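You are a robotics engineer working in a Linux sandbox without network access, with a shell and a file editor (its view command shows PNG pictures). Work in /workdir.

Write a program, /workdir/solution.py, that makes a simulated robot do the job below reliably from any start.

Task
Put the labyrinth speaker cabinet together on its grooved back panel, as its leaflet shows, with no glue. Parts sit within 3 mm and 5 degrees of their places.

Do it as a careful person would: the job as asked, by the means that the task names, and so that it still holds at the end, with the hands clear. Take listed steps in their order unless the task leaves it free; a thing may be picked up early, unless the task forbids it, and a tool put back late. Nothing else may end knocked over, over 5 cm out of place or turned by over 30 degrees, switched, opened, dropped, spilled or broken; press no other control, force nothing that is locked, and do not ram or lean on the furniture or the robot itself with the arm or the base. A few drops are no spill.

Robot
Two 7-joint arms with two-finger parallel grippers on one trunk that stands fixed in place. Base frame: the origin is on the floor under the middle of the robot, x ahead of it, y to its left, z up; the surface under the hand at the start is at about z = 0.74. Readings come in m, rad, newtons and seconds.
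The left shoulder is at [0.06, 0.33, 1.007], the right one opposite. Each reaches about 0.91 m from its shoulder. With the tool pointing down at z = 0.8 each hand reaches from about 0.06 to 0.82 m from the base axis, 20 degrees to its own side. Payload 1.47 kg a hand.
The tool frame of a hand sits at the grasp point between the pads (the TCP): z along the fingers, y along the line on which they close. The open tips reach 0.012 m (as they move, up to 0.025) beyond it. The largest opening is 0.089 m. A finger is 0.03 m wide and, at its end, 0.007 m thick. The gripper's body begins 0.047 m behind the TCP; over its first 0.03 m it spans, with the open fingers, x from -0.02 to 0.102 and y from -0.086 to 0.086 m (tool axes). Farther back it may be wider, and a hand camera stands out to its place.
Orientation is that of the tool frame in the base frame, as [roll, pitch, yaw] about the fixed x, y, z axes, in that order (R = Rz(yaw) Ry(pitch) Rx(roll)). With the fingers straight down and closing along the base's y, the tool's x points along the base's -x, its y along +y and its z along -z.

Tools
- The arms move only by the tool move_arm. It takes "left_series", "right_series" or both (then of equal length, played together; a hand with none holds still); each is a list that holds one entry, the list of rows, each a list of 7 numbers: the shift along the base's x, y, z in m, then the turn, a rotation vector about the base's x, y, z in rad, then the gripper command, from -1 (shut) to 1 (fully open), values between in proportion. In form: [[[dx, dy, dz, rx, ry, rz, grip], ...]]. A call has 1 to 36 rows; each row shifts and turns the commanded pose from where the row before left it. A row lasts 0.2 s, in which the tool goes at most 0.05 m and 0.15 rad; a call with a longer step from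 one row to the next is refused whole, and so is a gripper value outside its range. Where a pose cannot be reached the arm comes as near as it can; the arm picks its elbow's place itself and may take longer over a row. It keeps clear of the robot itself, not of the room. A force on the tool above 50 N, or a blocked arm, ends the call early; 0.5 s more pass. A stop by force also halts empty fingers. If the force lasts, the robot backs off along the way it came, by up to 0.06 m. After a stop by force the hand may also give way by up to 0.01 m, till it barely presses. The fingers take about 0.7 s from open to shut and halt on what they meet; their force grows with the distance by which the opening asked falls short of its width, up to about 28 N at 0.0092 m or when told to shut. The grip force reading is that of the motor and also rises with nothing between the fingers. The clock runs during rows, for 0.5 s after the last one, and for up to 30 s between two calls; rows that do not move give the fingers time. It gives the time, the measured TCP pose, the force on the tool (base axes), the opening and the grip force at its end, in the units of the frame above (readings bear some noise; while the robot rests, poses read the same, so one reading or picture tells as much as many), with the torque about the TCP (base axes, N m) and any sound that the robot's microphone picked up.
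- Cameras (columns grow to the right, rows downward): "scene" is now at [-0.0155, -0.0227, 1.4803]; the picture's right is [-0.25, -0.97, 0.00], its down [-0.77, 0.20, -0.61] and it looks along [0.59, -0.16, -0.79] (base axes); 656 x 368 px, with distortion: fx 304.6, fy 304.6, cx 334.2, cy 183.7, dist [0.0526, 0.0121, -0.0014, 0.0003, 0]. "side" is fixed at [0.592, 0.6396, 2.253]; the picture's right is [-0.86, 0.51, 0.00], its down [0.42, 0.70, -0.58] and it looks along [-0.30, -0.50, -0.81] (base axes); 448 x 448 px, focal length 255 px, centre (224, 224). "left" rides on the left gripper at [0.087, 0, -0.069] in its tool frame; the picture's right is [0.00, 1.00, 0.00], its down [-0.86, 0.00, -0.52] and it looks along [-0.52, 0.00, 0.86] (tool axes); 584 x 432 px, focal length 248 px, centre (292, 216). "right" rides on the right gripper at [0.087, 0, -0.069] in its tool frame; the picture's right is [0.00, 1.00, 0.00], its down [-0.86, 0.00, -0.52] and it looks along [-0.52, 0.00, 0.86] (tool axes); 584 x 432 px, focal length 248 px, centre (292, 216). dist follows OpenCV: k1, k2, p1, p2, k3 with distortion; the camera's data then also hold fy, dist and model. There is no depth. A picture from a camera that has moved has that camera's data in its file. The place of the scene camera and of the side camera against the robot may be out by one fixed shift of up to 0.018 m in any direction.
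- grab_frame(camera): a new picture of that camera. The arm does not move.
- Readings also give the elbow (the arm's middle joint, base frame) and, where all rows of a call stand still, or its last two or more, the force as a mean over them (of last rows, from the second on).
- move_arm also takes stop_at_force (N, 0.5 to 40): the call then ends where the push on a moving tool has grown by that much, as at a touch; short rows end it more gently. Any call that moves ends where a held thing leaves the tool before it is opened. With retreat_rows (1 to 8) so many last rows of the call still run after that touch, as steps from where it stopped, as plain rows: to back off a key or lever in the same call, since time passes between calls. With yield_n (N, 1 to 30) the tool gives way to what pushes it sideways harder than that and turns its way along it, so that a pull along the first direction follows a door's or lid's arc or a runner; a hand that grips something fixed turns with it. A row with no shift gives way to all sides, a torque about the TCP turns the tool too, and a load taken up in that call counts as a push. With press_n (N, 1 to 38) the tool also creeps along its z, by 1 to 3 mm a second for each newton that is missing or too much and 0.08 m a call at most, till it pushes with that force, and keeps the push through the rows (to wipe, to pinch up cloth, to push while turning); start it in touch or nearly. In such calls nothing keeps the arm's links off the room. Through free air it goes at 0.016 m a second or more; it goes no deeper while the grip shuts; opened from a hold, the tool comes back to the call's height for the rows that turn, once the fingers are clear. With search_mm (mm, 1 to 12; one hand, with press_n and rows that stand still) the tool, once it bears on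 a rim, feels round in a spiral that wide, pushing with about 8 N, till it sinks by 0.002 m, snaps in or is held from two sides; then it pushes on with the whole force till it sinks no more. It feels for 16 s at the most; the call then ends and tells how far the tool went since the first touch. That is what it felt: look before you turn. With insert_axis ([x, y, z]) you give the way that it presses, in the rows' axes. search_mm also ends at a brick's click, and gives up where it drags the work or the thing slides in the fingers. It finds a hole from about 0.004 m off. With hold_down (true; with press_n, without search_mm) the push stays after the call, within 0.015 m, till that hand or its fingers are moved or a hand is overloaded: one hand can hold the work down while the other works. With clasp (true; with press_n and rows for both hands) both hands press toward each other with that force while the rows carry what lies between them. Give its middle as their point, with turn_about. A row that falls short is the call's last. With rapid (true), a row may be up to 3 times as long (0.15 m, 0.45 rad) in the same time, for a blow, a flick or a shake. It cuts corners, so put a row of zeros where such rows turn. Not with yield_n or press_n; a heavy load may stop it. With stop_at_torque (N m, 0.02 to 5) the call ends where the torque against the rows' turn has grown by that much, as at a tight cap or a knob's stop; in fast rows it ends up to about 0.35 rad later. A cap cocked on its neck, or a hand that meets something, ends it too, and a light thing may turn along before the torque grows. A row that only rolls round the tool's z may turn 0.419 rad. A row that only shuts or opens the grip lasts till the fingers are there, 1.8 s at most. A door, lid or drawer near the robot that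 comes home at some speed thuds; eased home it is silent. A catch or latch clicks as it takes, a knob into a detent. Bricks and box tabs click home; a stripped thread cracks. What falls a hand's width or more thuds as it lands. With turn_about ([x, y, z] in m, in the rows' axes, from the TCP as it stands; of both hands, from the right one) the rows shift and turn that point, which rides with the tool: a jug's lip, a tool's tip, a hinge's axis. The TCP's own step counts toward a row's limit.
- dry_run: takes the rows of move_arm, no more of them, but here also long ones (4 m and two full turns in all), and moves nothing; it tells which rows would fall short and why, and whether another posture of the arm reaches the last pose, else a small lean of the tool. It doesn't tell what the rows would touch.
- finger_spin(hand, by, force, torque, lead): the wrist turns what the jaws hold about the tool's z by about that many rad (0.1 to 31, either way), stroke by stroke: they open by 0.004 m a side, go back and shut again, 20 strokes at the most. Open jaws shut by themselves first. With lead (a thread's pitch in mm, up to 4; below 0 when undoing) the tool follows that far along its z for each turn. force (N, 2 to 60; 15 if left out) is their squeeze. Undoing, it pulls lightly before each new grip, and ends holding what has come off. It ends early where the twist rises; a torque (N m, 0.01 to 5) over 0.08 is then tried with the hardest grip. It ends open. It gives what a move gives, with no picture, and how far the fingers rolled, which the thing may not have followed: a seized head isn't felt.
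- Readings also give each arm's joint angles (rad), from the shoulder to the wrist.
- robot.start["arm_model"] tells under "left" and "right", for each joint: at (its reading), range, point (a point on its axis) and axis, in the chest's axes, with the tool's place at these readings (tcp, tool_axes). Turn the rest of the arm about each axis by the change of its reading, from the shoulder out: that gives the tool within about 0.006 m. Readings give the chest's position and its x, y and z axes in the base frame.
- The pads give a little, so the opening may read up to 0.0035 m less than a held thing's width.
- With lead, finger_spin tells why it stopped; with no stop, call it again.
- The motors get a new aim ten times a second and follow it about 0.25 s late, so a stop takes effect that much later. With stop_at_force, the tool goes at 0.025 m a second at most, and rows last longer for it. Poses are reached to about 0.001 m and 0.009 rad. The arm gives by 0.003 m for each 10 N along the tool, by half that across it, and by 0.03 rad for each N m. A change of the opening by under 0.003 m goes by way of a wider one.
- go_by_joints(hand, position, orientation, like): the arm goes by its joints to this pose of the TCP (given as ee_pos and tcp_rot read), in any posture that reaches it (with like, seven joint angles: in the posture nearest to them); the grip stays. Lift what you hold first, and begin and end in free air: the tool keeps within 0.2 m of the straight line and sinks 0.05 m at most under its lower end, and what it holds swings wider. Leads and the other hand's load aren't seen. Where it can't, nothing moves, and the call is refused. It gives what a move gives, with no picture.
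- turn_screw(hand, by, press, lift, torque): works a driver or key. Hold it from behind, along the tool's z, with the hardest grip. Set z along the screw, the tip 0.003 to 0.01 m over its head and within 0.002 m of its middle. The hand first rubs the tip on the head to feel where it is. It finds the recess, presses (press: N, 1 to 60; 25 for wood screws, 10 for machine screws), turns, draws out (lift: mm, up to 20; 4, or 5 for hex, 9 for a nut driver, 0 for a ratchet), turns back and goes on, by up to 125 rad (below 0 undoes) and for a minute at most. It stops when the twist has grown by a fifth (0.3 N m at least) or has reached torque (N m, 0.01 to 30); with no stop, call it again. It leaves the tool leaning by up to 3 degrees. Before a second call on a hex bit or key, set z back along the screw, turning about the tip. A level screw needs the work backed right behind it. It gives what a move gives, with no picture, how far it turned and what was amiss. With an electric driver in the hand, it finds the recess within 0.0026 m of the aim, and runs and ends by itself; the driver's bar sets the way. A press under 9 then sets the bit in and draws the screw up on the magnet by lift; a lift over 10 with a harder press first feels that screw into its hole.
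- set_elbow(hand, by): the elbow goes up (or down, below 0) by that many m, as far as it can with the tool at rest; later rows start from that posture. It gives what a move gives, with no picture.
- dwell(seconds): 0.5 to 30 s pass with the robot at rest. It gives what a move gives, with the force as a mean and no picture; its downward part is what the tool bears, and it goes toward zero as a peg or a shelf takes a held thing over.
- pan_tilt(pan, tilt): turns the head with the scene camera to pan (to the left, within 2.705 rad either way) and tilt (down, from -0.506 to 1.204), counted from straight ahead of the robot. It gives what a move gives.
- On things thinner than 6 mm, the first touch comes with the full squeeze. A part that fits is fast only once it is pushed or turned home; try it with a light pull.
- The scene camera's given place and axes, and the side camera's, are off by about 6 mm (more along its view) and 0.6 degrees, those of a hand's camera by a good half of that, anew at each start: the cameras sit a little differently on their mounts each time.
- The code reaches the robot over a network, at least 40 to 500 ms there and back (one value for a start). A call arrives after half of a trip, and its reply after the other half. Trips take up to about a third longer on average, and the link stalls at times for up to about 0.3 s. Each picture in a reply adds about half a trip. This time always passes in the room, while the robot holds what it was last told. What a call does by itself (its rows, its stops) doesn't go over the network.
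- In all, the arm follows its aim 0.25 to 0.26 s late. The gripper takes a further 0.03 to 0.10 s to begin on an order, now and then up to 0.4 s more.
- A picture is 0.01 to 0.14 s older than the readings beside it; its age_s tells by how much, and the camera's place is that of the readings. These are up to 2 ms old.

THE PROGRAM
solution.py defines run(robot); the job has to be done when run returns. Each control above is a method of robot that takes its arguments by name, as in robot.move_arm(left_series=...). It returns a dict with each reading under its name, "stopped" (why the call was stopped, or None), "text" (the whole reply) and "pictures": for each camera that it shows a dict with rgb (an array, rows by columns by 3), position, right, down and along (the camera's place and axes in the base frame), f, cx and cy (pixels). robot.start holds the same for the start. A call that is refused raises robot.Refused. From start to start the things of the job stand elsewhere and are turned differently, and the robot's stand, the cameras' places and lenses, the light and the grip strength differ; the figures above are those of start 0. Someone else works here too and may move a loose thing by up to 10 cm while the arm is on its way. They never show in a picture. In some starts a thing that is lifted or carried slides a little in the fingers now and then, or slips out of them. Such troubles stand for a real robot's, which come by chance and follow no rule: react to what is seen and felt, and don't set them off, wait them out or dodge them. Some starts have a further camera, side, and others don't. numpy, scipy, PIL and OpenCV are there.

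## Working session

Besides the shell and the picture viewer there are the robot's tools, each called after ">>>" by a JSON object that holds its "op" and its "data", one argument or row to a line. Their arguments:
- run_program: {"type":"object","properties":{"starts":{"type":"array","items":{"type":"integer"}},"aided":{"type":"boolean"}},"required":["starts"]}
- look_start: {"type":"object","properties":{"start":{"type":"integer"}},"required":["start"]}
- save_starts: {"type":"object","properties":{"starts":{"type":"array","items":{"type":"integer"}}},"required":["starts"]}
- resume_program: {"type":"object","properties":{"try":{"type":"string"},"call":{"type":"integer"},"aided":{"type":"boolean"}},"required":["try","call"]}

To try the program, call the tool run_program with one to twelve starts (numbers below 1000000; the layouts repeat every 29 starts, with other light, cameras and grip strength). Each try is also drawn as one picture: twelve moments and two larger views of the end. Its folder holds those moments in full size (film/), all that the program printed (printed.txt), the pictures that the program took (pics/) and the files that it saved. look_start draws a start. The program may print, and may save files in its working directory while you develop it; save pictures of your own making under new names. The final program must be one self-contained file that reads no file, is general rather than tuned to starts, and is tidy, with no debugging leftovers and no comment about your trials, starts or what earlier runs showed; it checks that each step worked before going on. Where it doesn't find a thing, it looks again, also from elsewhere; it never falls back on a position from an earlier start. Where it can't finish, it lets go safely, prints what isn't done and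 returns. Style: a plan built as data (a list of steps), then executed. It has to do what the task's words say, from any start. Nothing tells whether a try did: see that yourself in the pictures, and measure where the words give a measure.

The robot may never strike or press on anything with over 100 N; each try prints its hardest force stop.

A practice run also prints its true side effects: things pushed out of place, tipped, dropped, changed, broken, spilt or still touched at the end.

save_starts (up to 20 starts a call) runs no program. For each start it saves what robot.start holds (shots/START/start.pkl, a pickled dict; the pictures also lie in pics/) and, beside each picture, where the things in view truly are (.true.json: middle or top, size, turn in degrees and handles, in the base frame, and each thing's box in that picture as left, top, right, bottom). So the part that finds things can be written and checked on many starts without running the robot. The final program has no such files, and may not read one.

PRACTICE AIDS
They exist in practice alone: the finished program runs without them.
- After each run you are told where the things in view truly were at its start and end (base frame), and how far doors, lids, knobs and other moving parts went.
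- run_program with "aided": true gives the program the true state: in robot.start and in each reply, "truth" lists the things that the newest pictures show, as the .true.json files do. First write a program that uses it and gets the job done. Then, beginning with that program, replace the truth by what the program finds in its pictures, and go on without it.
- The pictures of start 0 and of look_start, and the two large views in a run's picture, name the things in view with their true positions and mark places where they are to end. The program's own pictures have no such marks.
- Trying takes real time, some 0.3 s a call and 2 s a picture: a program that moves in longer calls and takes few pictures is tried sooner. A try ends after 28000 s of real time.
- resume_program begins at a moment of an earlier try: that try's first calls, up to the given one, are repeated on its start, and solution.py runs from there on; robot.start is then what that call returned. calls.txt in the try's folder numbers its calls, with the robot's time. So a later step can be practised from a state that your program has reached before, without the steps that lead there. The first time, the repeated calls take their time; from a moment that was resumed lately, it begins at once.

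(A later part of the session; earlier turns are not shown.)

```bash
cd /workdir && wc -l src/*.py && cat build.sh && cat src/a_base.py src/b_shapes.py
```

```text
   109 src/a_base.py
   218 src/b_shapes.py
   183 src/c_vision.py
   222 src/d_search.py
   167 src/e_arm.py
   336 src/f_plan.py
   536 src/g_bench.py
   351 src/h_steps.py
  2122 total
#!/bin/bash
cd /workdir; cat src/[a-w]_*.py "$@" > solution.py; python3 -m py_compile solution.py && wc -l solution.py
"""Assembles the labyrinth speaker cabinet on its grooved back panel."""
from dataclasses import dataclass, replace
from functools import lru_cache
from itertools import combinations, product

import cv2
import numpy as np
from scipy.ndimage import gaussian_filter1d
from scipy.spatial.transform import Rotation

MM = 1e-3
DEG = np.pi / 180
TABLE = 0.74
UP = np.array([0.0, 0.0, 1.0])
DOWNWARD = np.diag([-1.0, 1.0, -1.0])


class Trouble(Exception):
    """Something did not go as intended; body is the thing that it concerns, if any."""

    def __init__(self, text, body=None):
        super().__init__(text if body is None else f'the {body.shape.name} {text}')
        self.body = body


class Astray(Trouble):
    """A thing is not where it was thought to be, and has to be looked for."""


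class Blocked(Trouble):
    """The fingers cannot get at a part."""


# ---------------------------------------------------------------- geometry

def spin(vector):
    return Rotation.from_rotvec(vector).as_matrix()


def turn_of(matrix):
    return Rotation.from_matrix(matrix[:3, :3]).as_rotvec()


def pose(place=(0, 0, 0), yaw=0.0, axes=None):
    T = np.eye(4)
    T[:3, :3] = spin(UP * yaw) if axes is None else axes
    T[:3, 3] = place
    return T


def twist(step):
    return pose(step[:3], axes=spin(step[3:]))


def inverse(T):
    return pose(-T[:3, :3].T @ T[:3, 3], axes=T[:3, :3].T)


def apply(T, points):
    """Moves points by one pose or by each of many."""
    return np.asarray(points, float) @ T[..., :3, :3].swapaxes(-1, -2) + (T[:3, 3] if T.ndim == 2 else T[..., None, :3, 3])


def shifted(T, shift):
    return pose(T[:3, 3] + shift, axes=T[:3, :3])


def raised(T, height):
    return shifted(T, UP * height)


def backed(T, distance):
    return shifted(T, -T[:3, 2] * distance)


def unit(vector):
    return vector / np.maximum(np.linalg.norm(vector, axis=-1, keepdims=True), 1e-12)


def wrap(angle, period=2 * np.pi):
    return (angle + period / 2) % period - period / 2


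def yaw_of(T):
    return np.arctan2(T[1, 0], T[0, 0])


def gap(A, B):
    """The shift and the turn, in base axes, that lead from pose A to pose B."""
    return B[:3, 3] - A[:3, 3], turn_of(B[:3, :3] @ A[:3, :3].T)


def tool_axes(heading, lean=(0, 0, 0)):
    return spin(lean) @ spin(UP * heading) @ DOWNWARD


def heading_of(T):
    """The turn about the vertical of one tool pose or many."""
    axes = T[..., :3, :3] @ DOWNWARD
    return np.arctan2(axes[..., 1, 0] - axes[..., 0, 1], axes[..., 0, 0] + axes[..., 1, 1])


def lean_of(T):
    axis = np.cross(-UP, T[:3, 2])
    return unit(axis) * np.arctan2(np.linalg.norm(axis), -T[2, 2])


def turned_about(point, turn):
    return pose(point) @ pose(axes=spin(turn)) @ pose(-np.asarray(point))


# ---------------------------------------------------------------- the kit's shapes

AXES = np.eye(3)
WOOD, BLUE = 1, -1


def grid(*ranges):
    return np.stack(np.meshgrid(*ranges, indexing='ij'), -1).reshape(-1, len(ranges))


def rectangle(x, y):
    return [(-x, -y), (x, -y), (x, y), (-x, y)]


def box_distance(points, T, half):
    """The distance of points from a box, below zero inside it."""
    beyond = np.abs(apply(inverse(T), points)) - half
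    return np.linalg.norm(np.maximum(beyond, 0), axis=-1) + np.minimum(beyond.max(-1), 0)


def box_skin(half, spacing):
    """Points all over the surface of a box."""
    points = grid(*[np.linspace(-h, h, int(np.ceil(2 * h / spacing)) + 1) for h in half])
    return points[(np.abs(points) > half - 1e-6).any(1)]


class Shape:
    """A box with sampled edges. A sample holds a point, a tangent, the normals of the two faces
    that meet there, their widths, and a flag that says that the first face is the brighter one."""

    def __init__(self, name, size_mm, tint=WOOD):
        self.name, self.tint = name, tint
        self.half = np.array(size_mm) * MM / 2
        self.corners = grid(*[(-1, 1)] * 3) * self.half
        self.core = grid(*[np.linspace(2 * MM - h, h - 2 * MM, 1 + int(h > 8 * MM) + int(h / 0.02))
                           if h > 8 * MM else [0] for h in self.half])
        self.skin = box_skin(self.half, 8 * MM)
        self.rows = np.zeros((0, 15))

    def add(self, *row):
        self.rows = np.vstack([self.rows, np.hstack(row)])

    def edge(self, a, b, first, second, first_width, second_width, bright=False):
        length = np.linalg.norm(b - a)
        count = int(max(length / (3 * MM), min(length / (1.2 * MM), 7), 1))
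        margin = min(1.5 * MM, length / 2)
        for along in np.linspace(margin, length - margin, count):
            self.add(a + unit(b - a) * along, np.cross(first, second), first, second,
                     first_width, second_width, bright)

    def rim(self, points_mm, depth=1.0, bright=False, closed=True):
        """Adds a line of edges of the top face, which lies to the left of it."""
        points = [np.array([x * MM, y * MM, self.half[2]]) for x, y in points_mm]
        for a, b in zip(points, points[1:] + points[:closed]):
            self.edge(a, b, UP, np.cross(unit(b - a), UP), 1.0, depth, bright)
        return self

    def hole(self, x, y, radius):
        for angle in np.linspace(0, 2 * np.pi, int(max(16, 2.5 * radius)), endpoint=False):
            out = spin(UP * angle)[:, 0]
            point = np.array([x * MM, y * MM, self.half[2]]) + out * radius * MM
            self.add(point, np.cross(out, UP), UP, -out, 1.0, 1.0, True)
        return self

    def box_edges(self, bevel=0.0):
        for i, j, k in ((2, 0, 1), (2, 1, 0), (0, 1, 2)):
            for si, sj in grid((1, -1), (1, -1)):
                middle = (AXES[i] * si + AXES[j] * sj) * (self.half - bevel * MM)
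                reach = AXES[k] * self.half[k]
                self.edge(middle - reach, middle + reach, AXES[i] * si, AXES[j] * sj,
                          2 * self.half[j], 2 * self.half[i])
        return self

    def edges(self, eye):
        return self.rows

    def depth_below(self, T):
        """How far the shape reaches below its middle at this pose."""
        return np.abs(T[..., 2, :3]) @ self.half

    def laid_flat(self, T):
        """The nearest axes with which the shape stands on a face."""
        k = np.abs(T[2, :3]).argmax()
        return Rotation.align_vectors([UP * np.sign(T[2, k])], [T[:3, k]])[0].as_matrix() @ T[:3, :3]


class Rod(Shape):
    """A round rod along z, whose outline depends on where it is seen from."""

    def edges(self, eye):
        radius, end = self.half[0], self.half[2]
        facing = np.arctan2(eye[1], eye[0])
        aside = np.arccos(min(radius / np.hypot(eye[0], eye[1]), 1.0))
        rest = np.r_[unit(eye), unit(eye), 1.0, 1.0, 0]
        rows = []
        for side in (1, -1):
            out = spin(UP * (facing + side * aside))[:, 0]
            for z in np.linspace(2 * MM - end, end - 2 * MM, 20):
                rows.append(np.r_[out * radius + UP * z, UP, rest])
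            for angle in facing + np.pi * (side * eye[2] > end) + np.linspace(-0.9, 0.9, 9):
                out = spin(UP * angle)[:, 0]
                rows.append(np.r_[out * radius + UP * side * end, np.cross(UP, out), rest])
        return np.array(rows)

    def depth_below(self, T):
        upright = np.abs(T[..., 2, 2])
        return upright * self.half[2] + np.sqrt(np.maximum(1 - upright ** 2, 0)) * self.half[0]


class Cushion(Shape):
    """A box with rounded edges, of which only the outline is sharp."""
    rounding = 2.5 * MM

    def edges(self, eye):
        points, tangents, first, second = np.split(self.rows[:, :12], 4, axis=1)
        inner = points - (first + second) * self.rounding
        sight = unit(eye - inner)
        out = unit(np.cross(tangents, sight))
        out *= np.sign((out * (first + second)).sum(1, keepdims=True))
        keep = (first * sight).sum(1) * (second * sight).sum(1) < 0
        keep &= (np.abs(inner) <= self.half - self.rounding + 1e-6).all(1)
        rest = np.tile([1.0, 1.0, 0], (len(points), 1))
        return np.hstack([inner + out * self.rounding, tangents, sight, sight, rest])[keep]


def make_panel():
    x, y, w, e = 102.8, 62.8, 4.7, 25.4
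    land = [(-x, -y), (-38 - w, -y), (-38 - w, e), (-38 + w, e), (-38 + w, -y),
            (62 - w, -y), (62 - w, e), (62 + w, e), (62 + w, -y), (x, -y), (x, y),
            (12 + w, y), (12 + w, -e), (12 - w, -e), (12 - w, y), (-x, y)]
    shape = Shape('back panel', (240, 160, 15)).rim(rectangle(120, 80), 15 * MM, True)
    return shape.rim(rectangle(115.2, 75.2)[::-1], bright=True).rim(land, bright=True)


def make_baffle():
    shape = Shape('baffle', (240, 160, 12)).rim(rectangle(120, 80), 12 * MM).hole(-72.3, 0, 26.5)
    for ends in (((71.3, -42), (71.3, 42)), ((77, 47.3), (93, 47.3)),
                 ((98.7, 42), (98.7, -42)), ((93, -47.3), (77, -47.3))):
        shape.rim(ends, bright=True, closed=False)
    for x, y in rectangle(85, 69):
        shape.hole(x, y, 3.3)
    shape.core = shape.core[(np.abs(shape.core[:, 0]) < 0.04) | (np.abs(shape.core[:, 0]) > 0.105)
                            | (np.abs(shape.core[:, 1]) > 0.055)]
    return shape


def composite(base, riders):
    """One shape for a base with things on it, made of the upward edges of them all."""
    shape = Shape(base.name, 2 * base.half / MM)
    pieces = [(base, np.eye(4))] + riders
    shape.core = np.vstack([apply(T, piece.core) for piece, T in pieces])
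    for piece, T in pieces:
        directions = piece.rows[:, 3:12].reshape(-1, 3) @ T[:3, :3].T
        rows = np.hstack([apply(T, piece.rows[:, :3]), directions.reshape(-1, 9), piece.rows[:, 12:]])
        keep = np.maximum(rows[:, 8], rows[:, 11]) > 0.7
        for other, S in riders:
            keep &= box_distance(rows[:, :3] + UP * 5 * MM, S, other.half) > 2 * MM
        shape.rows = np.vstack([shape.rows, rows[keep]])
    return shape


PANEL = make_panel()
BAFFLE = make_baffle()
DIVIDER = Shape('divider', (88, 9, 60)).box_edges(0.25)
SHORT_WALL = Shape('short wall', (125, 12, 60)).box_edges(0.2)
LONG_WALL = Shape('long wall', (230, 12, 60)).box_edges().hole(-85, 0, 3.2).hole(85, 0, 3.2)
DAMPER = Cushion('damper', (39, 46, 46), BLUE).box_edges()
DOWEL = Rod('dowel', (6, 6, 30)).box_edges()
BLOCK = Shape('dowel block', (150, 40, 20)).box_edges()
RACK = Shape('rack', (80, 280, 20)).box_edges()
REST = Shape('baffle rest', (120, 100, 28)).box_edges()
MOUTH = Shape('dowel hole', (44, 12, 60)).hole(0, 0, 3.2)
MOUTH.rim([(-22, -6), (22, -6)], 0.06, closed=False).rim([(22, 6), (-22, 6)], 0.06, closed=False)
CABINET = Shape('cabinet', (230, 150, 160))
CLEARING = Shape('clearing', (110, 110, 200))

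BOARDS = (DIVIDER, SHORT_WALL, LONG_WALL)
GROOVE_DEPTH, BOARD_HEIGHT = 6 * MM, 31.5 * MM
IN_RACK = [(board, pose((0, 0.04 * (slot - 3), 0.028)))
           for slot, board in enumerate([DIVIDER] * 3 + [SHORT_WALL] * 2 + [LONG_WALL] * 2)]
IN_BLOCK = [(DOWEL, pose((0.036 * (hole - 1.5), 0, 0.014))) for hole in range(4)]
UNDER_BAFFLE = pose((-0.005, 0, -0.02))


# How far a thing may be from where it is thought to be: three shifts and three turns.
ON_TABLE = (0.01, 0.01, 1e-6, 1e-6, 1e-6, 0.1)
IN_HAND = np.array([0.002, 0.0002, 0.0001, 0.003, 0.04, 0.003])
SEATED = np.array([0.0004, 0.0004, 0.0001, 0.004, 0.004, 0.004])
ON_RIM = (0.002, 0.002, 0.0003, 0.004, 0.004, 0.006)
MOUTH_PLAY = (0.001, 0.002, 1e-6, 1e-6, 1e-6, 0.003)
FREE = (0.004, 0.004, 0.004, 0.06, 0.06, 0.06)
MOUNT_PLAY = (0.004, 0.004, 0.006, 0.007, 0.007, 0.007)


@dataclass(eq=False)
class Body:
    """A thing at the pose T, which is relative to its carrier: a hand, another body or nothing.
    Sightings are the views in which a fallen part was found."""
    shape: Shape
    T: np.ndarray
    carrier: object = None
    play: tuple = ON_TABLE
    sightings: tuple = ()

    def where(self, tools=None):
        return self.T if self.carrier is None else self.carrier.where(tools) @ self.T

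    def in_hand(self):
        return self.carrier.in_hand() if isinstance(self.carrier, Body) else self.carrier is not None

    def distance_from(self, other):
        return box_distance(apply(self.where(), self.shape.skin), other.where(), other.shape.half).min()

    def pass_to(self, carrier):
        T = self.where()
        self.carrier, self.T = carrier, T if carrier is None else inverse(carrier.where()) @ T
```

```bash
cd /workdir && cat src/c_vision.py src/d_search.py
```

```text
# ---------------------------------------------------------------- cameras and edge fitting

CAMERA_MOUNT = pose((0.0867, 0, -0.0693), axes=spin((0, -31.12 * DEG, 0)) @ spin(UP * np.pi / 2))
# A finger from its tip back: half its width, its thickness, and from where to where behind the tip (mm).
FINGER = ((15, 7, 0, 10), (15, 12.5, 10, 40), (14, 19, 40, 51), (10, 24, 51, 57), (10, 49, 57, 90))


def finger_reach(opening):
    """How far the fingertips stand beyond the tool point."""
    return 0.0242 - (opening / 2 - 0.005) ** 2 / 0.125


def gripper_boxes(opening):
    """The gripper as (pose, half size) boxes in the tool frame."""
    half, tip = opening / 2 / MM, finger_reach(opening) / MM
    spans = [((-23, 23), (-52, 52), (-75, -47)), ((-48, 33), (-52, 52), (-170, -75)),
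             ((60, 102), (-18, 18), (-100, -72))]
    for side in (1, -1):
        for width, thickness, front, back in FINGER:
            spans.append(((-width, width), (side * half, side * (half + thickness)), (tip - back, tip - front)))
    return [(pose(np.mean(s, axis=1) * MM), np.ptp(s, axis=1) * MM / 2) for s in spans]


def first_hit(eye, rays, T, half):
    """The multiple of each ray at which it enters a box, or infinity."""
    start = apply(inverse(T), eye)
    step = rays @ T[:3, :3]
    step[np.abs(step) < 1e-9] = 1e-9
    a, b = (-half - start) / step, (half - start) / step
    enter, leave = np.minimum(a, b).max(-1), np.maximum(a, b).min(-1)
    return np.where((enter < leave) & (leave > 0), enter, np.inf)


class View:
    """A picture of a hand's camera, with the state of both hands when it was taken."""

    def __init__(self, arm, picture, arms):
        self.arm = arm
        self.image = np.asarray(picture['rgb'], np.float32)
        self.shade = np.log(cv2.GaussianBlur(self.image, (0, 0), 0.7) + 6)
        self.warmth = self.shade[..., 0] - self.shade[..., 2]
        self.focal = picture['f']
        self.centre = np.array([picture['cx'], picture['cy']]) - 0.5
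        self.tools = {a.name: a.T.copy() for a in arms}
        given = np.stack([picture['right'], picture['down'], picture['along']], 1)
        self.tools[arm.name][:3, :3] = spin(turn_of(given)) @ CAMERA_MOUNT[:3, :3].T
        self.hands = [(self.tools[a.name] @ T, half + 1.5 * MM)
                      for a in arms for T, half in gripper_boxes(a.opening)
                      if a is not arm or T[0, 3] < 0.05]

    @property
    def camera(self):
        return self.tools[self.arm.name] @ self.arm.mount

    def project(self, points):
        q = apply(inverse(self.camera), points)
        return q[..., :2] / np.maximum(q[..., 2:], 1e-3) * self.focal + self.centre

    def in_frame(self, pixels, margin=4):
        return ((pixels[..., 0] > margin) & (pixels[..., 0] < self.image.shape[1] - 1 - margin)
                & (pixels[..., 1] > margin) & (pixels[..., 1] < self.image.shape[0] - 55))

    def sample(self, pixels, image=None):
        pixels = pixels.astype(np.float32)
        return cv2.remap(self.image if image is None else image, pixels[..., 0], pixels[..., 1],
                         cv2.INTER_CUBIC, borderMode=cv2.BORDER_REPLICATE)

    def hides(self, points, body, others):
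        """Tells for each point of the body whether a hand or another body lies before it."""
        eye = self.camera[:3, 3]
        boxes = self.hands + [(b.where(self.tools), b.shape.half + 0.5 * MM) for b in others if b is not body]
        nearest = np.min([first_hit(eye, points - eye, T, half) for T, half in boxes], axis=0)
        return nearest < 1 - 1.5 * MM / np.linalg.norm(points - eye, axis=1)

    def visible_edges(self, body, others):
        """The body's edge samples that show: body points, pixels, normals and brightness flags."""
        T = body.where(self.tools)
        eye = self.camera[:3, 3]
        rows = body.shape.edges(apply(inverse(T), eye))
        points, first, second = apply(T, rows[:, :3]), rows[:, 6:9] @ T[:3, :3].T, rows[:, 9:12] @ T[:3, :3].T
        pixels = self.project(points)
        along = unit(self.project(points + rows[:, 3:6] @ T[:3, :3].T * 1e-4) - pixels)
        normals = np.stack([along[:, 1], -along[:, 0]], 1)
        sight = eye - points
        scale = self.focal / (sight ** 2).sum(1)
        widths = [(face * sight).sum(1) * scale * rows[:, column]
                  for face, column in ((first, 12), (second, 13))]
        sliver = ((widths[0] > 0.6) & (widths[0] < 2.5)) | ((widths[1] > 0.6) & (widths[1] < 2.5))
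        keep = (np.maximum(*widths) > 2.5) & ~sliver & self.in_frame(pixels)
        keep &= (widths[0] > 0) | (rows[:, 14] == 0)
        keep[keep] = ~self.hides(points[keep], body, others)
        return rows[keep, :3], pixels[keep], normals[keep], rows[keep, 14] > 0

    def hole_darkness(self, wall, T, others):
        """Above zero as far as a long wall's holes show where the pose T has them, below as far as they do not."""
        total = 0.0
        for x in (-85, 85):
            points = apply(T, grid((x, x - 8, x + 8), [0], [30]) * MM)
            pixels, facing = self.project(points), unit(self.camera[:3, 3] - points[0]) @ T[:3, 2]
            if facing > 0.2 and self.in_frame(pixels).all() and not self.hides(points, wall, others).any():
                hole, *beside = self.sample(pixels[None], self.shade)[0].mean(1)
                total += facing * (min(min(beside) - hole, 0.5) - 0.15)
        return total

    def edge_profiles(self, pixels, normals, bright, reach):
        """Edge strength across each edge sample, at the returned offsets in pixels."""
        step = 0.25 if reach < 3 else 0.5
        offsets = np.arange(-reach - 2, reach + 2.01, step)
        line = pixels[:, None] + normals[:, None] * offsets[None, :, None]
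        along = np.stack([-normals[:, 1], normals[:, 0]], 1)[:, None]
        colours = sum(self.sample(line + along * k) for k in (-1, 0, 1)) / 3
        slope = gaussian_filter1d(colours, 0.65 / step, axis=1, order=1) / step
        strength = np.sqrt((slope ** 2).mean(2))
        strength[bright[:, None] & (slope[..., :2].mean(2) < 0)] = 0
        level = colours.mean(2).mean(1, keepdims=True)
        return offsets, strength / (1.5 + 0.02 * level)

    def find_edges(self, pixels, normals, bright, reach):
        """For each edge sample, the offset of the best edge within reach, and whether there is one."""
        offsets, strength = self.edge_profiles(pixels, normals, bright, reach)
        left, middle, right = strength[:, :-2], strength[:, 1:-1], strength[:, 2:]
        peak = (middle >= left) & (middle > right) & (middle > 1) & (np.abs(offsets[1:-1]) <= reach)
        merit = peak * np.sqrt(middle) * np.exp(-0.5 * (offsets[1:-1] / reach) ** 2)
        pick = np.arange(len(merit)), merit.argmax(1)
        a, b, c = left[pick], middle[pick], right[pick]
        fine = 0.5 * (a - c) / np.minimum(a - 2 * b + c, -1e-6) * (offsets[1] - offsets[0])
        return offsets[1:-1][pick[1]] + fine, merit[pick] > 0


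@dataclass
class Fit:
    """Of count edge samples, the share that lies on an edge, and the same weighed by how well."""
    count: int
    support: float = 0.0
    merit: float = 0.0


def fit(body, views, others, play=ON_TABLE, reaches=(6, 4, 3, 2, 1.5, 1.5), calibrate=()):
    """Moves the body with all that it carries till its edges lie on those in the pictures. Its
    play is given in its carrier's axes. The cameras of the arms in calibrate are adjusted too."""
    start = body.T.copy()
    pieces = [body] + [other for other in others if other.carrier is body]
    size = 6 + 6 * len(calibrate)
    prior = np.diag(np.concatenate([play] + [MOUNT_PLAY] * len(calibrate)) ** -2.0)
    axes = np.kron(np.eye(2), start[:3, :3])
    prior[:6, :6] = axes.T @ prior[:6, :6] @ axes
    for reach in reaches:
        slopes, misses, total = [], [], 0
        for view, piece in [(v, p) for v in views for p in pieces]:
            points, pixels, normals, bright = view.visible_edges(piece, others)
            total += len(points)
            if not len(points):
                continue
            offsets, found = view.find_edges(pixels, normals, bright, reach)
            points, normals = points[found] if piece is body else apply(piece.T, points[found]), normals[found]
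            relative = inverse(view.camera) @ body.where(view.tools)
            q = apply(relative, points)
            pull = np.c_[normals, -(normals * q[:, :2]).sum(1) / q[:, 2]] * view.focal / q[:, 2:]
            local = pull @ relative[:3, :3]
            slope = np.zeros((len(points), size))
            slope[:, :6] = np.c_[local, np.cross(points, local)]
            if view.arm in calibrate:
                first = 6 + 6 * calibrate.index(view.arm)
                slope[:, first:first + 6] = -np.c_[pull, np.cross(q, pull)]
            slopes.append(slope)
            misses.append(offsets[found])
        if sum(map(len, misses)) < 6:
            return Fit(total)
        slope, miss = np.vstack(slopes), np.concatenate(misses)
        moved = [inverse(start) @ body.T] + [inverse(CAMERA_MOUNT) @ arm.mount for arm in calibrate]
        moved = np.concatenate([np.r_[T[:3, 3], turn_of(T)] for T in moved])
        step = np.zeros(size)
        for scale in np.geomspace(reach / 2, max(reach / 6, 0.3), 6):
            weight = 1 / (1 + ((miss - slope @ step) / scale) ** 2)
            normal = slope.T @ (slope * weight[:, None]) + prior
            step = np.linalg.solve(normal, slope.T @ (miss * weight) - prior @ moved)
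        body.T = body.T @ twist(step[:6])
        for i, arm in enumerate(calibrate):
            arm.mount = arm.mount @ twist(step[6 + 6 * i:12 + 6 * i])
    miss = np.abs(miss - slope @ step)
    return Fit(total, np.sum(miss < 0.8) / total, np.sum(np.exp(-2 * miss ** 2)) / total)


# ---------------------------------------------------------------- searching for things

DIRECTIONS = 12
LEVEL, ANY_WAY = (1, 1, 0, 0, 0, 1), (1, 1, 1, 1, 1, 1)
BENCH = np.array([[0.24, -0.60], [0.96, 0.52]])


class Sight:
    """What a view shows that the known bodies do not account for."""

    def __init__(self, view, known):
        self.view, self.camera = view, view.camera
        height, width = view.warmth.shape
        pixels = grid(np.arange(height), np.arange(width))[:, ::-1].reshape(height, width, 2)
        self.rays = np.dstack([(pixels - view.centre) / view.focal, np.ones((height, width))]) @ self.camera[:3, :3].T
        self.hidden = ~view.in_frame(pixels) | np.isfinite(self.render(view.hands))
        warmth = view.warmth - view.arm.cast
        self.glare = view.image[..., 0] > 246
        self.tint = WOOD * ((warmth > 0.18) | self.glare) + BLUE * (warmth < -0.3)
        wood, blue = [self.render([(b.where(view.tools), b.shape.half + 1.5 * MM) for b in known if b.shape.tint == tint])
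                      for tint in (WOOD, BLUE)]
        self.depth = np.where(self.hidden, 0, np.minimum(wood, blue))
        self.covered = np.isfinite(blue) | (np.isfinite(wood) & (self.tint != BLUE))
        shade = view.shade.mean(2)
        self.glow = np.dstack([np.maximum(warmth, -0.1) + 0.3 * shade, shade]).astype(np.float32)
        self.distance = self.edge_distances(known)

    def render(self, boxes):
        depth = np.full(self.rays.shape[:2], np.inf)
        for T, half in boxes:
            corners = self.view.project(apply(T, grid(*[(-1, 1)] * 3) * half))
            (x0, y0), (x1, y1) = np.clip([corners.min(0), corners.max(0) + 2], 0, depth.shape[::-1]).astype(int)
            window = np.s_[y0:y1, x0:x1]
            depth[window] = np.minimum(depth[window], first_hit(self.camera[:3, 3], self.rays[window], T, half))
        return depth

    def edge_distances(self, known):
        """For each direction, every pixel's distance to the nearest unexplained edge of that direction."""
        layers = np.dstack([self.view.shade.mean(2), 1.5 * self.view.warmth])
        slopes = [cv2.Sobel(layers, cv2.CV_32F, *order) * 500 for order in ((1, 0), (0, 1))]
        stronger = np.argmax(slopes[0] ** 2 + slopes[1] ** 2, axis=2)[..., None]
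        dx, dy = [np.take_along_axis(s, stronger, 2)[..., 0] for s in slopes]
        edges = cv2.Canny(dx.astype(np.int16), dy.astype(np.int16), 100, 200, L2gradient=True) > 0
        explained = np.zeros(edges.shape, np.uint8)
        for body in known:
            _, pixels, normals, _ = self.view.visible_edges(body, known)
            along = normals[:, ::-1] * (2.5, -2.5)
            cv2.polylines(explained, np.round(np.stack([pixels - along, pixels + along], 1)).astype(np.int32), False, 1, 3)
        edges &= (explained == 0) & ~self.hidden
        angle = np.arctan2(dx, -dy)
        off = [np.abs(wrap(angle - np.pi * k / DIRECTIONS, np.pi)) > 16 * DEG for k in range(DIRECTIONS)]
        return np.array([cv2.distanceTransform((o | ~edges).astype(np.uint8), cv2.DIST_L2, 3) for o in off])

    def locate(self, points):
        """Pixel indices of points in the camera's frame, and whether the points would show."""
        pixels = points[..., :2] / np.maximum(points[..., 2:], 1e-3) * self.view.focal + self.view.centre
        column, row = np.moveaxis(np.clip(pixels + 0.5, 0, np.array(self.depth.shape[::-1]) - 1).astype(int), -1, 0)
        return row, column, (points[..., 2] > 0.02) & (points[..., 2] < self.depth[row, column] + 4 * MM)

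    def colour_votes(self, shape, poses):
        """For each pose, the shares of the body that show its colour anew, its colour at all, and another one."""
        relative = inverse(self.camera) @ poses
        row, column, shows = self.locate(shape.core @ relative[:, :3, :3].swapaxes(1, 2) + relative[:, None, :3, 3])
        right = self.tint[row, column] == shape.tint
        return np.array([shows & right & ~self.covered[row, column], shows & right, shows & ~right]).mean(2)

    def edge_votes(self, shape, poses, blur):
        """For each pose, by how much the edges that are found outweigh those that are missing."""
        rows = shape.rows[np.linspace(0, len(shape.rows) - 1, 120).astype(int)]
        relative = inverse(self.camera) @ poses
        turn, shift = relative[:, :3, :3].swapaxes(1, 2), relative[:, None, :3, 3]
        points, tangents = rows[:, :3] @ turn + shift, rows[:, 3:6] @ turn
        facing = np.minimum(((rows[:, 6:9] @ turn) * points).sum(2), ((rows[:, 9:12] @ turn) * points).sum(2)) < 0
        row, column, shows = self.locate(points)
        heading = tangents[..., :2] * points[..., 2:] - points[..., :2] * tangents[..., 2:]
        direction = np.round(np.arctan2(heading[..., 1], heading[..., 0]) / np.pi * DIRECTIONS).astype(int)
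        miss = self.distance[direction % DIRECTIONS, row, column] / (0.7 + blur * self.view.focal / np.abs(points[..., 2]))
        return ((np.exp(-0.5 * miss ** 2) - 0.3) * (shows & facing)).mean(1)

    def ridge_votes(self, poses):
        """For each pose of a dowel, how well each half and each end of it stands out as an even, warm bar."""
        relative = inverse(self.camera) @ poses
        middle, along = relative[:, None, :3, 3], relative[:, None, :3, 2]
        across = unit(np.cross(middle, along))
        beyond = np.cross(across, unit(middle)) * 3 * MM * (1 + np.abs((along * unit(middle)).sum(2, keepdims=True)))
        length, width = np.hsplit(grid((-15, -12, -6, 0, 6, 12, 15), (-5, -1.8, 0, 1.8, 5)), 2)
        points = middle + (length * along + width * across) * MM + np.fix(length / 15) * beyond
        shows = self.locate(points)[2].reshape(-1, 7, 5)
        pixels = points[..., :2] / points[..., 2:] * self.view.focal + self.view.centre
        glow, shade = np.moveaxis(self.view.sample(pixels, self.glow).reshape(-1, 7, 5, 2), 3, 0)
        bar, around = glow[:, 1:6, 1:4].mean(2), np.where(shows, glow, -np.inf)
        dark = np.maximum(shade[:, 1:6, ::4].max(2) - shade[:, 1:6, 1:4].max(2) - 0.15, 0)
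        bar = bar - 0.5 * dark - 0.6 * np.abs(bar - np.median(bar, 1, keepdims=True))
        sides = np.tanh(10 * (bar - around[:, 1:6, ::4].max(2))) * (shows[:, 1:6, 2] & shows[:, 1:6, ::4].any(2))
        ends = np.tanh(10 * (bar[:, ::4] - around[:, ::6, 1:4].max(2))) * (shows[:, 1::4, 2] & shows[:, ::6, 2])
        return np.c_[sides[:, :3].mean(1), sides[:, 2:].mean(1), ends]


def rate(shape, poses, sights, blur):
    if shape is DOWEL:
        votes = sum(sight.ridge_votes(poses) for sight in sights) / min(len(sights), 3)
        return np.maximum(votes + 0.25, 0).prod(1) ** 0.25 - 0.25 + 0.05 * votes.mean(1)
    total = np.zeros(len(poses))
    for sight in sights:
        new, _, wrong = sight.colour_votes(shape, poses)
        total += sight.edge_votes(shape, poses, blur) + 0.2 * new - 0.5 * wrong
    return total


def in_batches(function, poses):
    return np.concatenate([function(poses[i:i + 4000]) for i in range(0, len(poses), 4000)] or [[]])


def tinted(shape, points, sights):
    """Tells for each point whether it shows, and always in the shape's colour."""
    seen, refuted = np.zeros((2, *points.shape[:-1]), bool)
    for sight in sights:
        row, column, shows = sight.locate(apply(inverse(sight.camera), points))
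        right = cv2.dilate((sight.tint == shape.tint).astype(np.uint8), np.ones((9, 9)))[row, column] > 0
        seen |= shows & right
        refuted |= shows & ~right
    return seen & ~refuted


def scatter(shape, axes, height, sights, step, area=BENCH):
    """The poses on a grid, turned every way about the vertical, at which the colours fit the shape."""
    places = grid(np.arange(*area[:, 0], step), np.arange(*area[:, 1], step), [height])
    places, radius = places[tinted(shape, places, sights)], np.linalg.norm(shape.half[:2])
    yaws = np.linspace(0, 2 * np.pi, 2 * int(np.pi * radius / step + 6), endpoint=False)
    poses = np.tile(np.eye(4), (len(places), len(yaws), 1, 1))
    poses[..., :3, :3] = spin(np.outer(yaws, UP)) @ axes
    poses[..., :3, 3] = places[:, None]
    return coloured(shape, poses.reshape(-1, 4, 4), sights)


def coloured(shape, poses, sights):
    def fits(batch):
        _, right, wrong = sum(sight.colour_votes(shape, batch) for sight in sights)
        return (right > 0.3) & (wrong < 0.3 * right)

    return poses[in_batches(fits, poses) > 0]


class Terrain:
    """The heights of the table and of what is known to stand on it."""
    cell = 2.5 * MM

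    def __init__(self, bodies):
        self.size = (np.ptp(BENCH, axis=0) / self.cell).astype(int)
        eye = np.r_[BENCH.mean(0), 1e3]
        rays = grid(*map(np.arange, self.size), [0]) * self.cell + np.r_[BENCH[0], TABLE] - eye
        hits = np.min([np.ones(len(rays))] + [first_hit(eye, rays, b.where(), b.shape.half)
                                              for b in bodies if not b.in_hand()], axis=0)
        self.heights = (eye[2] + hits * rays[:, 2]).reshape(self.size)

    def height_at(self, places):
        index = np.clip((places - BENCH[0]) / self.cell + 0.5, 0, self.size - 1).astype(int)
        return self.heights[index[..., 0], index[..., 1]]

    def bedded(self, shape, T):
        """The nearest pose in which the shape lies flat on the table or on something else."""
        lowered = self.lowered(shape, shape.laid_flat(T), T[None, :2, 3])[0]
        heights = np.r_[TABLE, self.height_at(T[:2, 3])] + shape.depth_below(lowered)
        lowered[2, 3] = min(*heights, lowered[2, 3], key=lambda z: abs(z - T[2, 3]))
        return lowered

    def lowered(self, shape, axes, places):
        """The poses at which a shape that is turned so comes to touch, when lowered at the places."""
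        points = shape.skin @ axes.T
        points = points[(np.abs(shape.skin) > shape.half - 1e-6) @ np.ones(3) > 1 - (len(points) < 400)]
        points[:, :2] -= unit(points[:, :2]) * 0.15 * shape.half.min()
        poses = np.tile(pose(axes=axes), (len(places), 1, 1))
        poses[:, :3, 3] = np.c_[places, (self.height_at(places[:, None] + points[:, :2]) - points[:, 2]).max(1)]
        return poses


def strew(shape, terrain, sights, places, step, leaning):
    """The poses in which a fallen part might lie, flat on a face or leaning, and where its colour shows."""
    if leaning:
        attitudes = Rotation.random(500, 0).as_matrix()
    else:
        yaws = np.linspace(0, np.pi, int(np.pi * shape.half.max() / step + 6), endpoint=False)
        faces = AXES[1:2] if shape is DOWEL else AXES
        attitudes = [spin(UP * yaw) @ spin(-face * np.pi / 2) for yaw in yaws for face in faces]
        attitudes += [np.eye(3)] * (shape is DOWEL)
    columns = np.c_[places, np.full(len(places), TABLE)][:, None] + np.arange(0.003, 0.1, 0.006)[:, None] * UP
    places, found = places[tinted(shape, columns, sights).any(1)], []
    for axes in attitudes:
        poses = terrain.lowered(shape, axes, places)
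        low = poses[:, 2, 3] - terrain.height_at(places) < 0.075
        propped = poses[:, 2, 3] > TABLE + shape.depth_below(axes) + 3 * MM
        found.append(coloured(shape, poses[low & (propped | (not leaning))], sights))
    return np.concatenate(found)


def distinct(shape, poses, scores, count, apart, by_place=False):
    """The best poses that lie apart from each other, by their corners or by their place alone."""
    order, chosen = np.argsort(-scores)[:5000], []
    corners = apply(poses[order], shape.corners * (not by_place))
    while len(order) and len(chosen) < count:
        chosen.append(order[0])
        away = np.linalg.norm(corners - corners[0], axis=2).max(1) > apart
        order, corners = order[away], corners[away]
    return poses[chosen], scores[chosen]


def climb(shape, poses, sights, step, freedom=LEVEL, count=40):
    """Improves the best poses by ever smaller random changes, and returns them with their scores."""
    random = np.random.default_rng(0)
    scores = in_batches(lambda batch: rate(shape, batch, sights, step * 0.7), poses)
    poses, scores = distinct(shape, poses, scores, count, 2 * step)
    for size in np.geomspace(step * 0.6, 0.7 * MM, 7) if len(poses) else ():
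        change = random.normal(size=(len(poses), 30, 6)) * size * freedom
        change[:, 0] = 0
        trials = np.repeat(poses[:, None], 30, axis=1)
        trials[..., :3, :3] = spin(change[..., 3:].reshape(-1, 3) / shape.half.max()).reshape(-1, 30, 3, 3) @ trials[..., :3, :3]
        trials[..., :3, 3] += change[..., :3]
        rated = rate(shape, trials.reshape(-1, 4, 4), sights, max(size, MM)).reshape(-1, 30)
        poses, scores = trials[np.arange(len(poses)), rated.argmax(1)], rated.max(1)
    return distinct(shape, poses, scores, count, 4 * MM)
```

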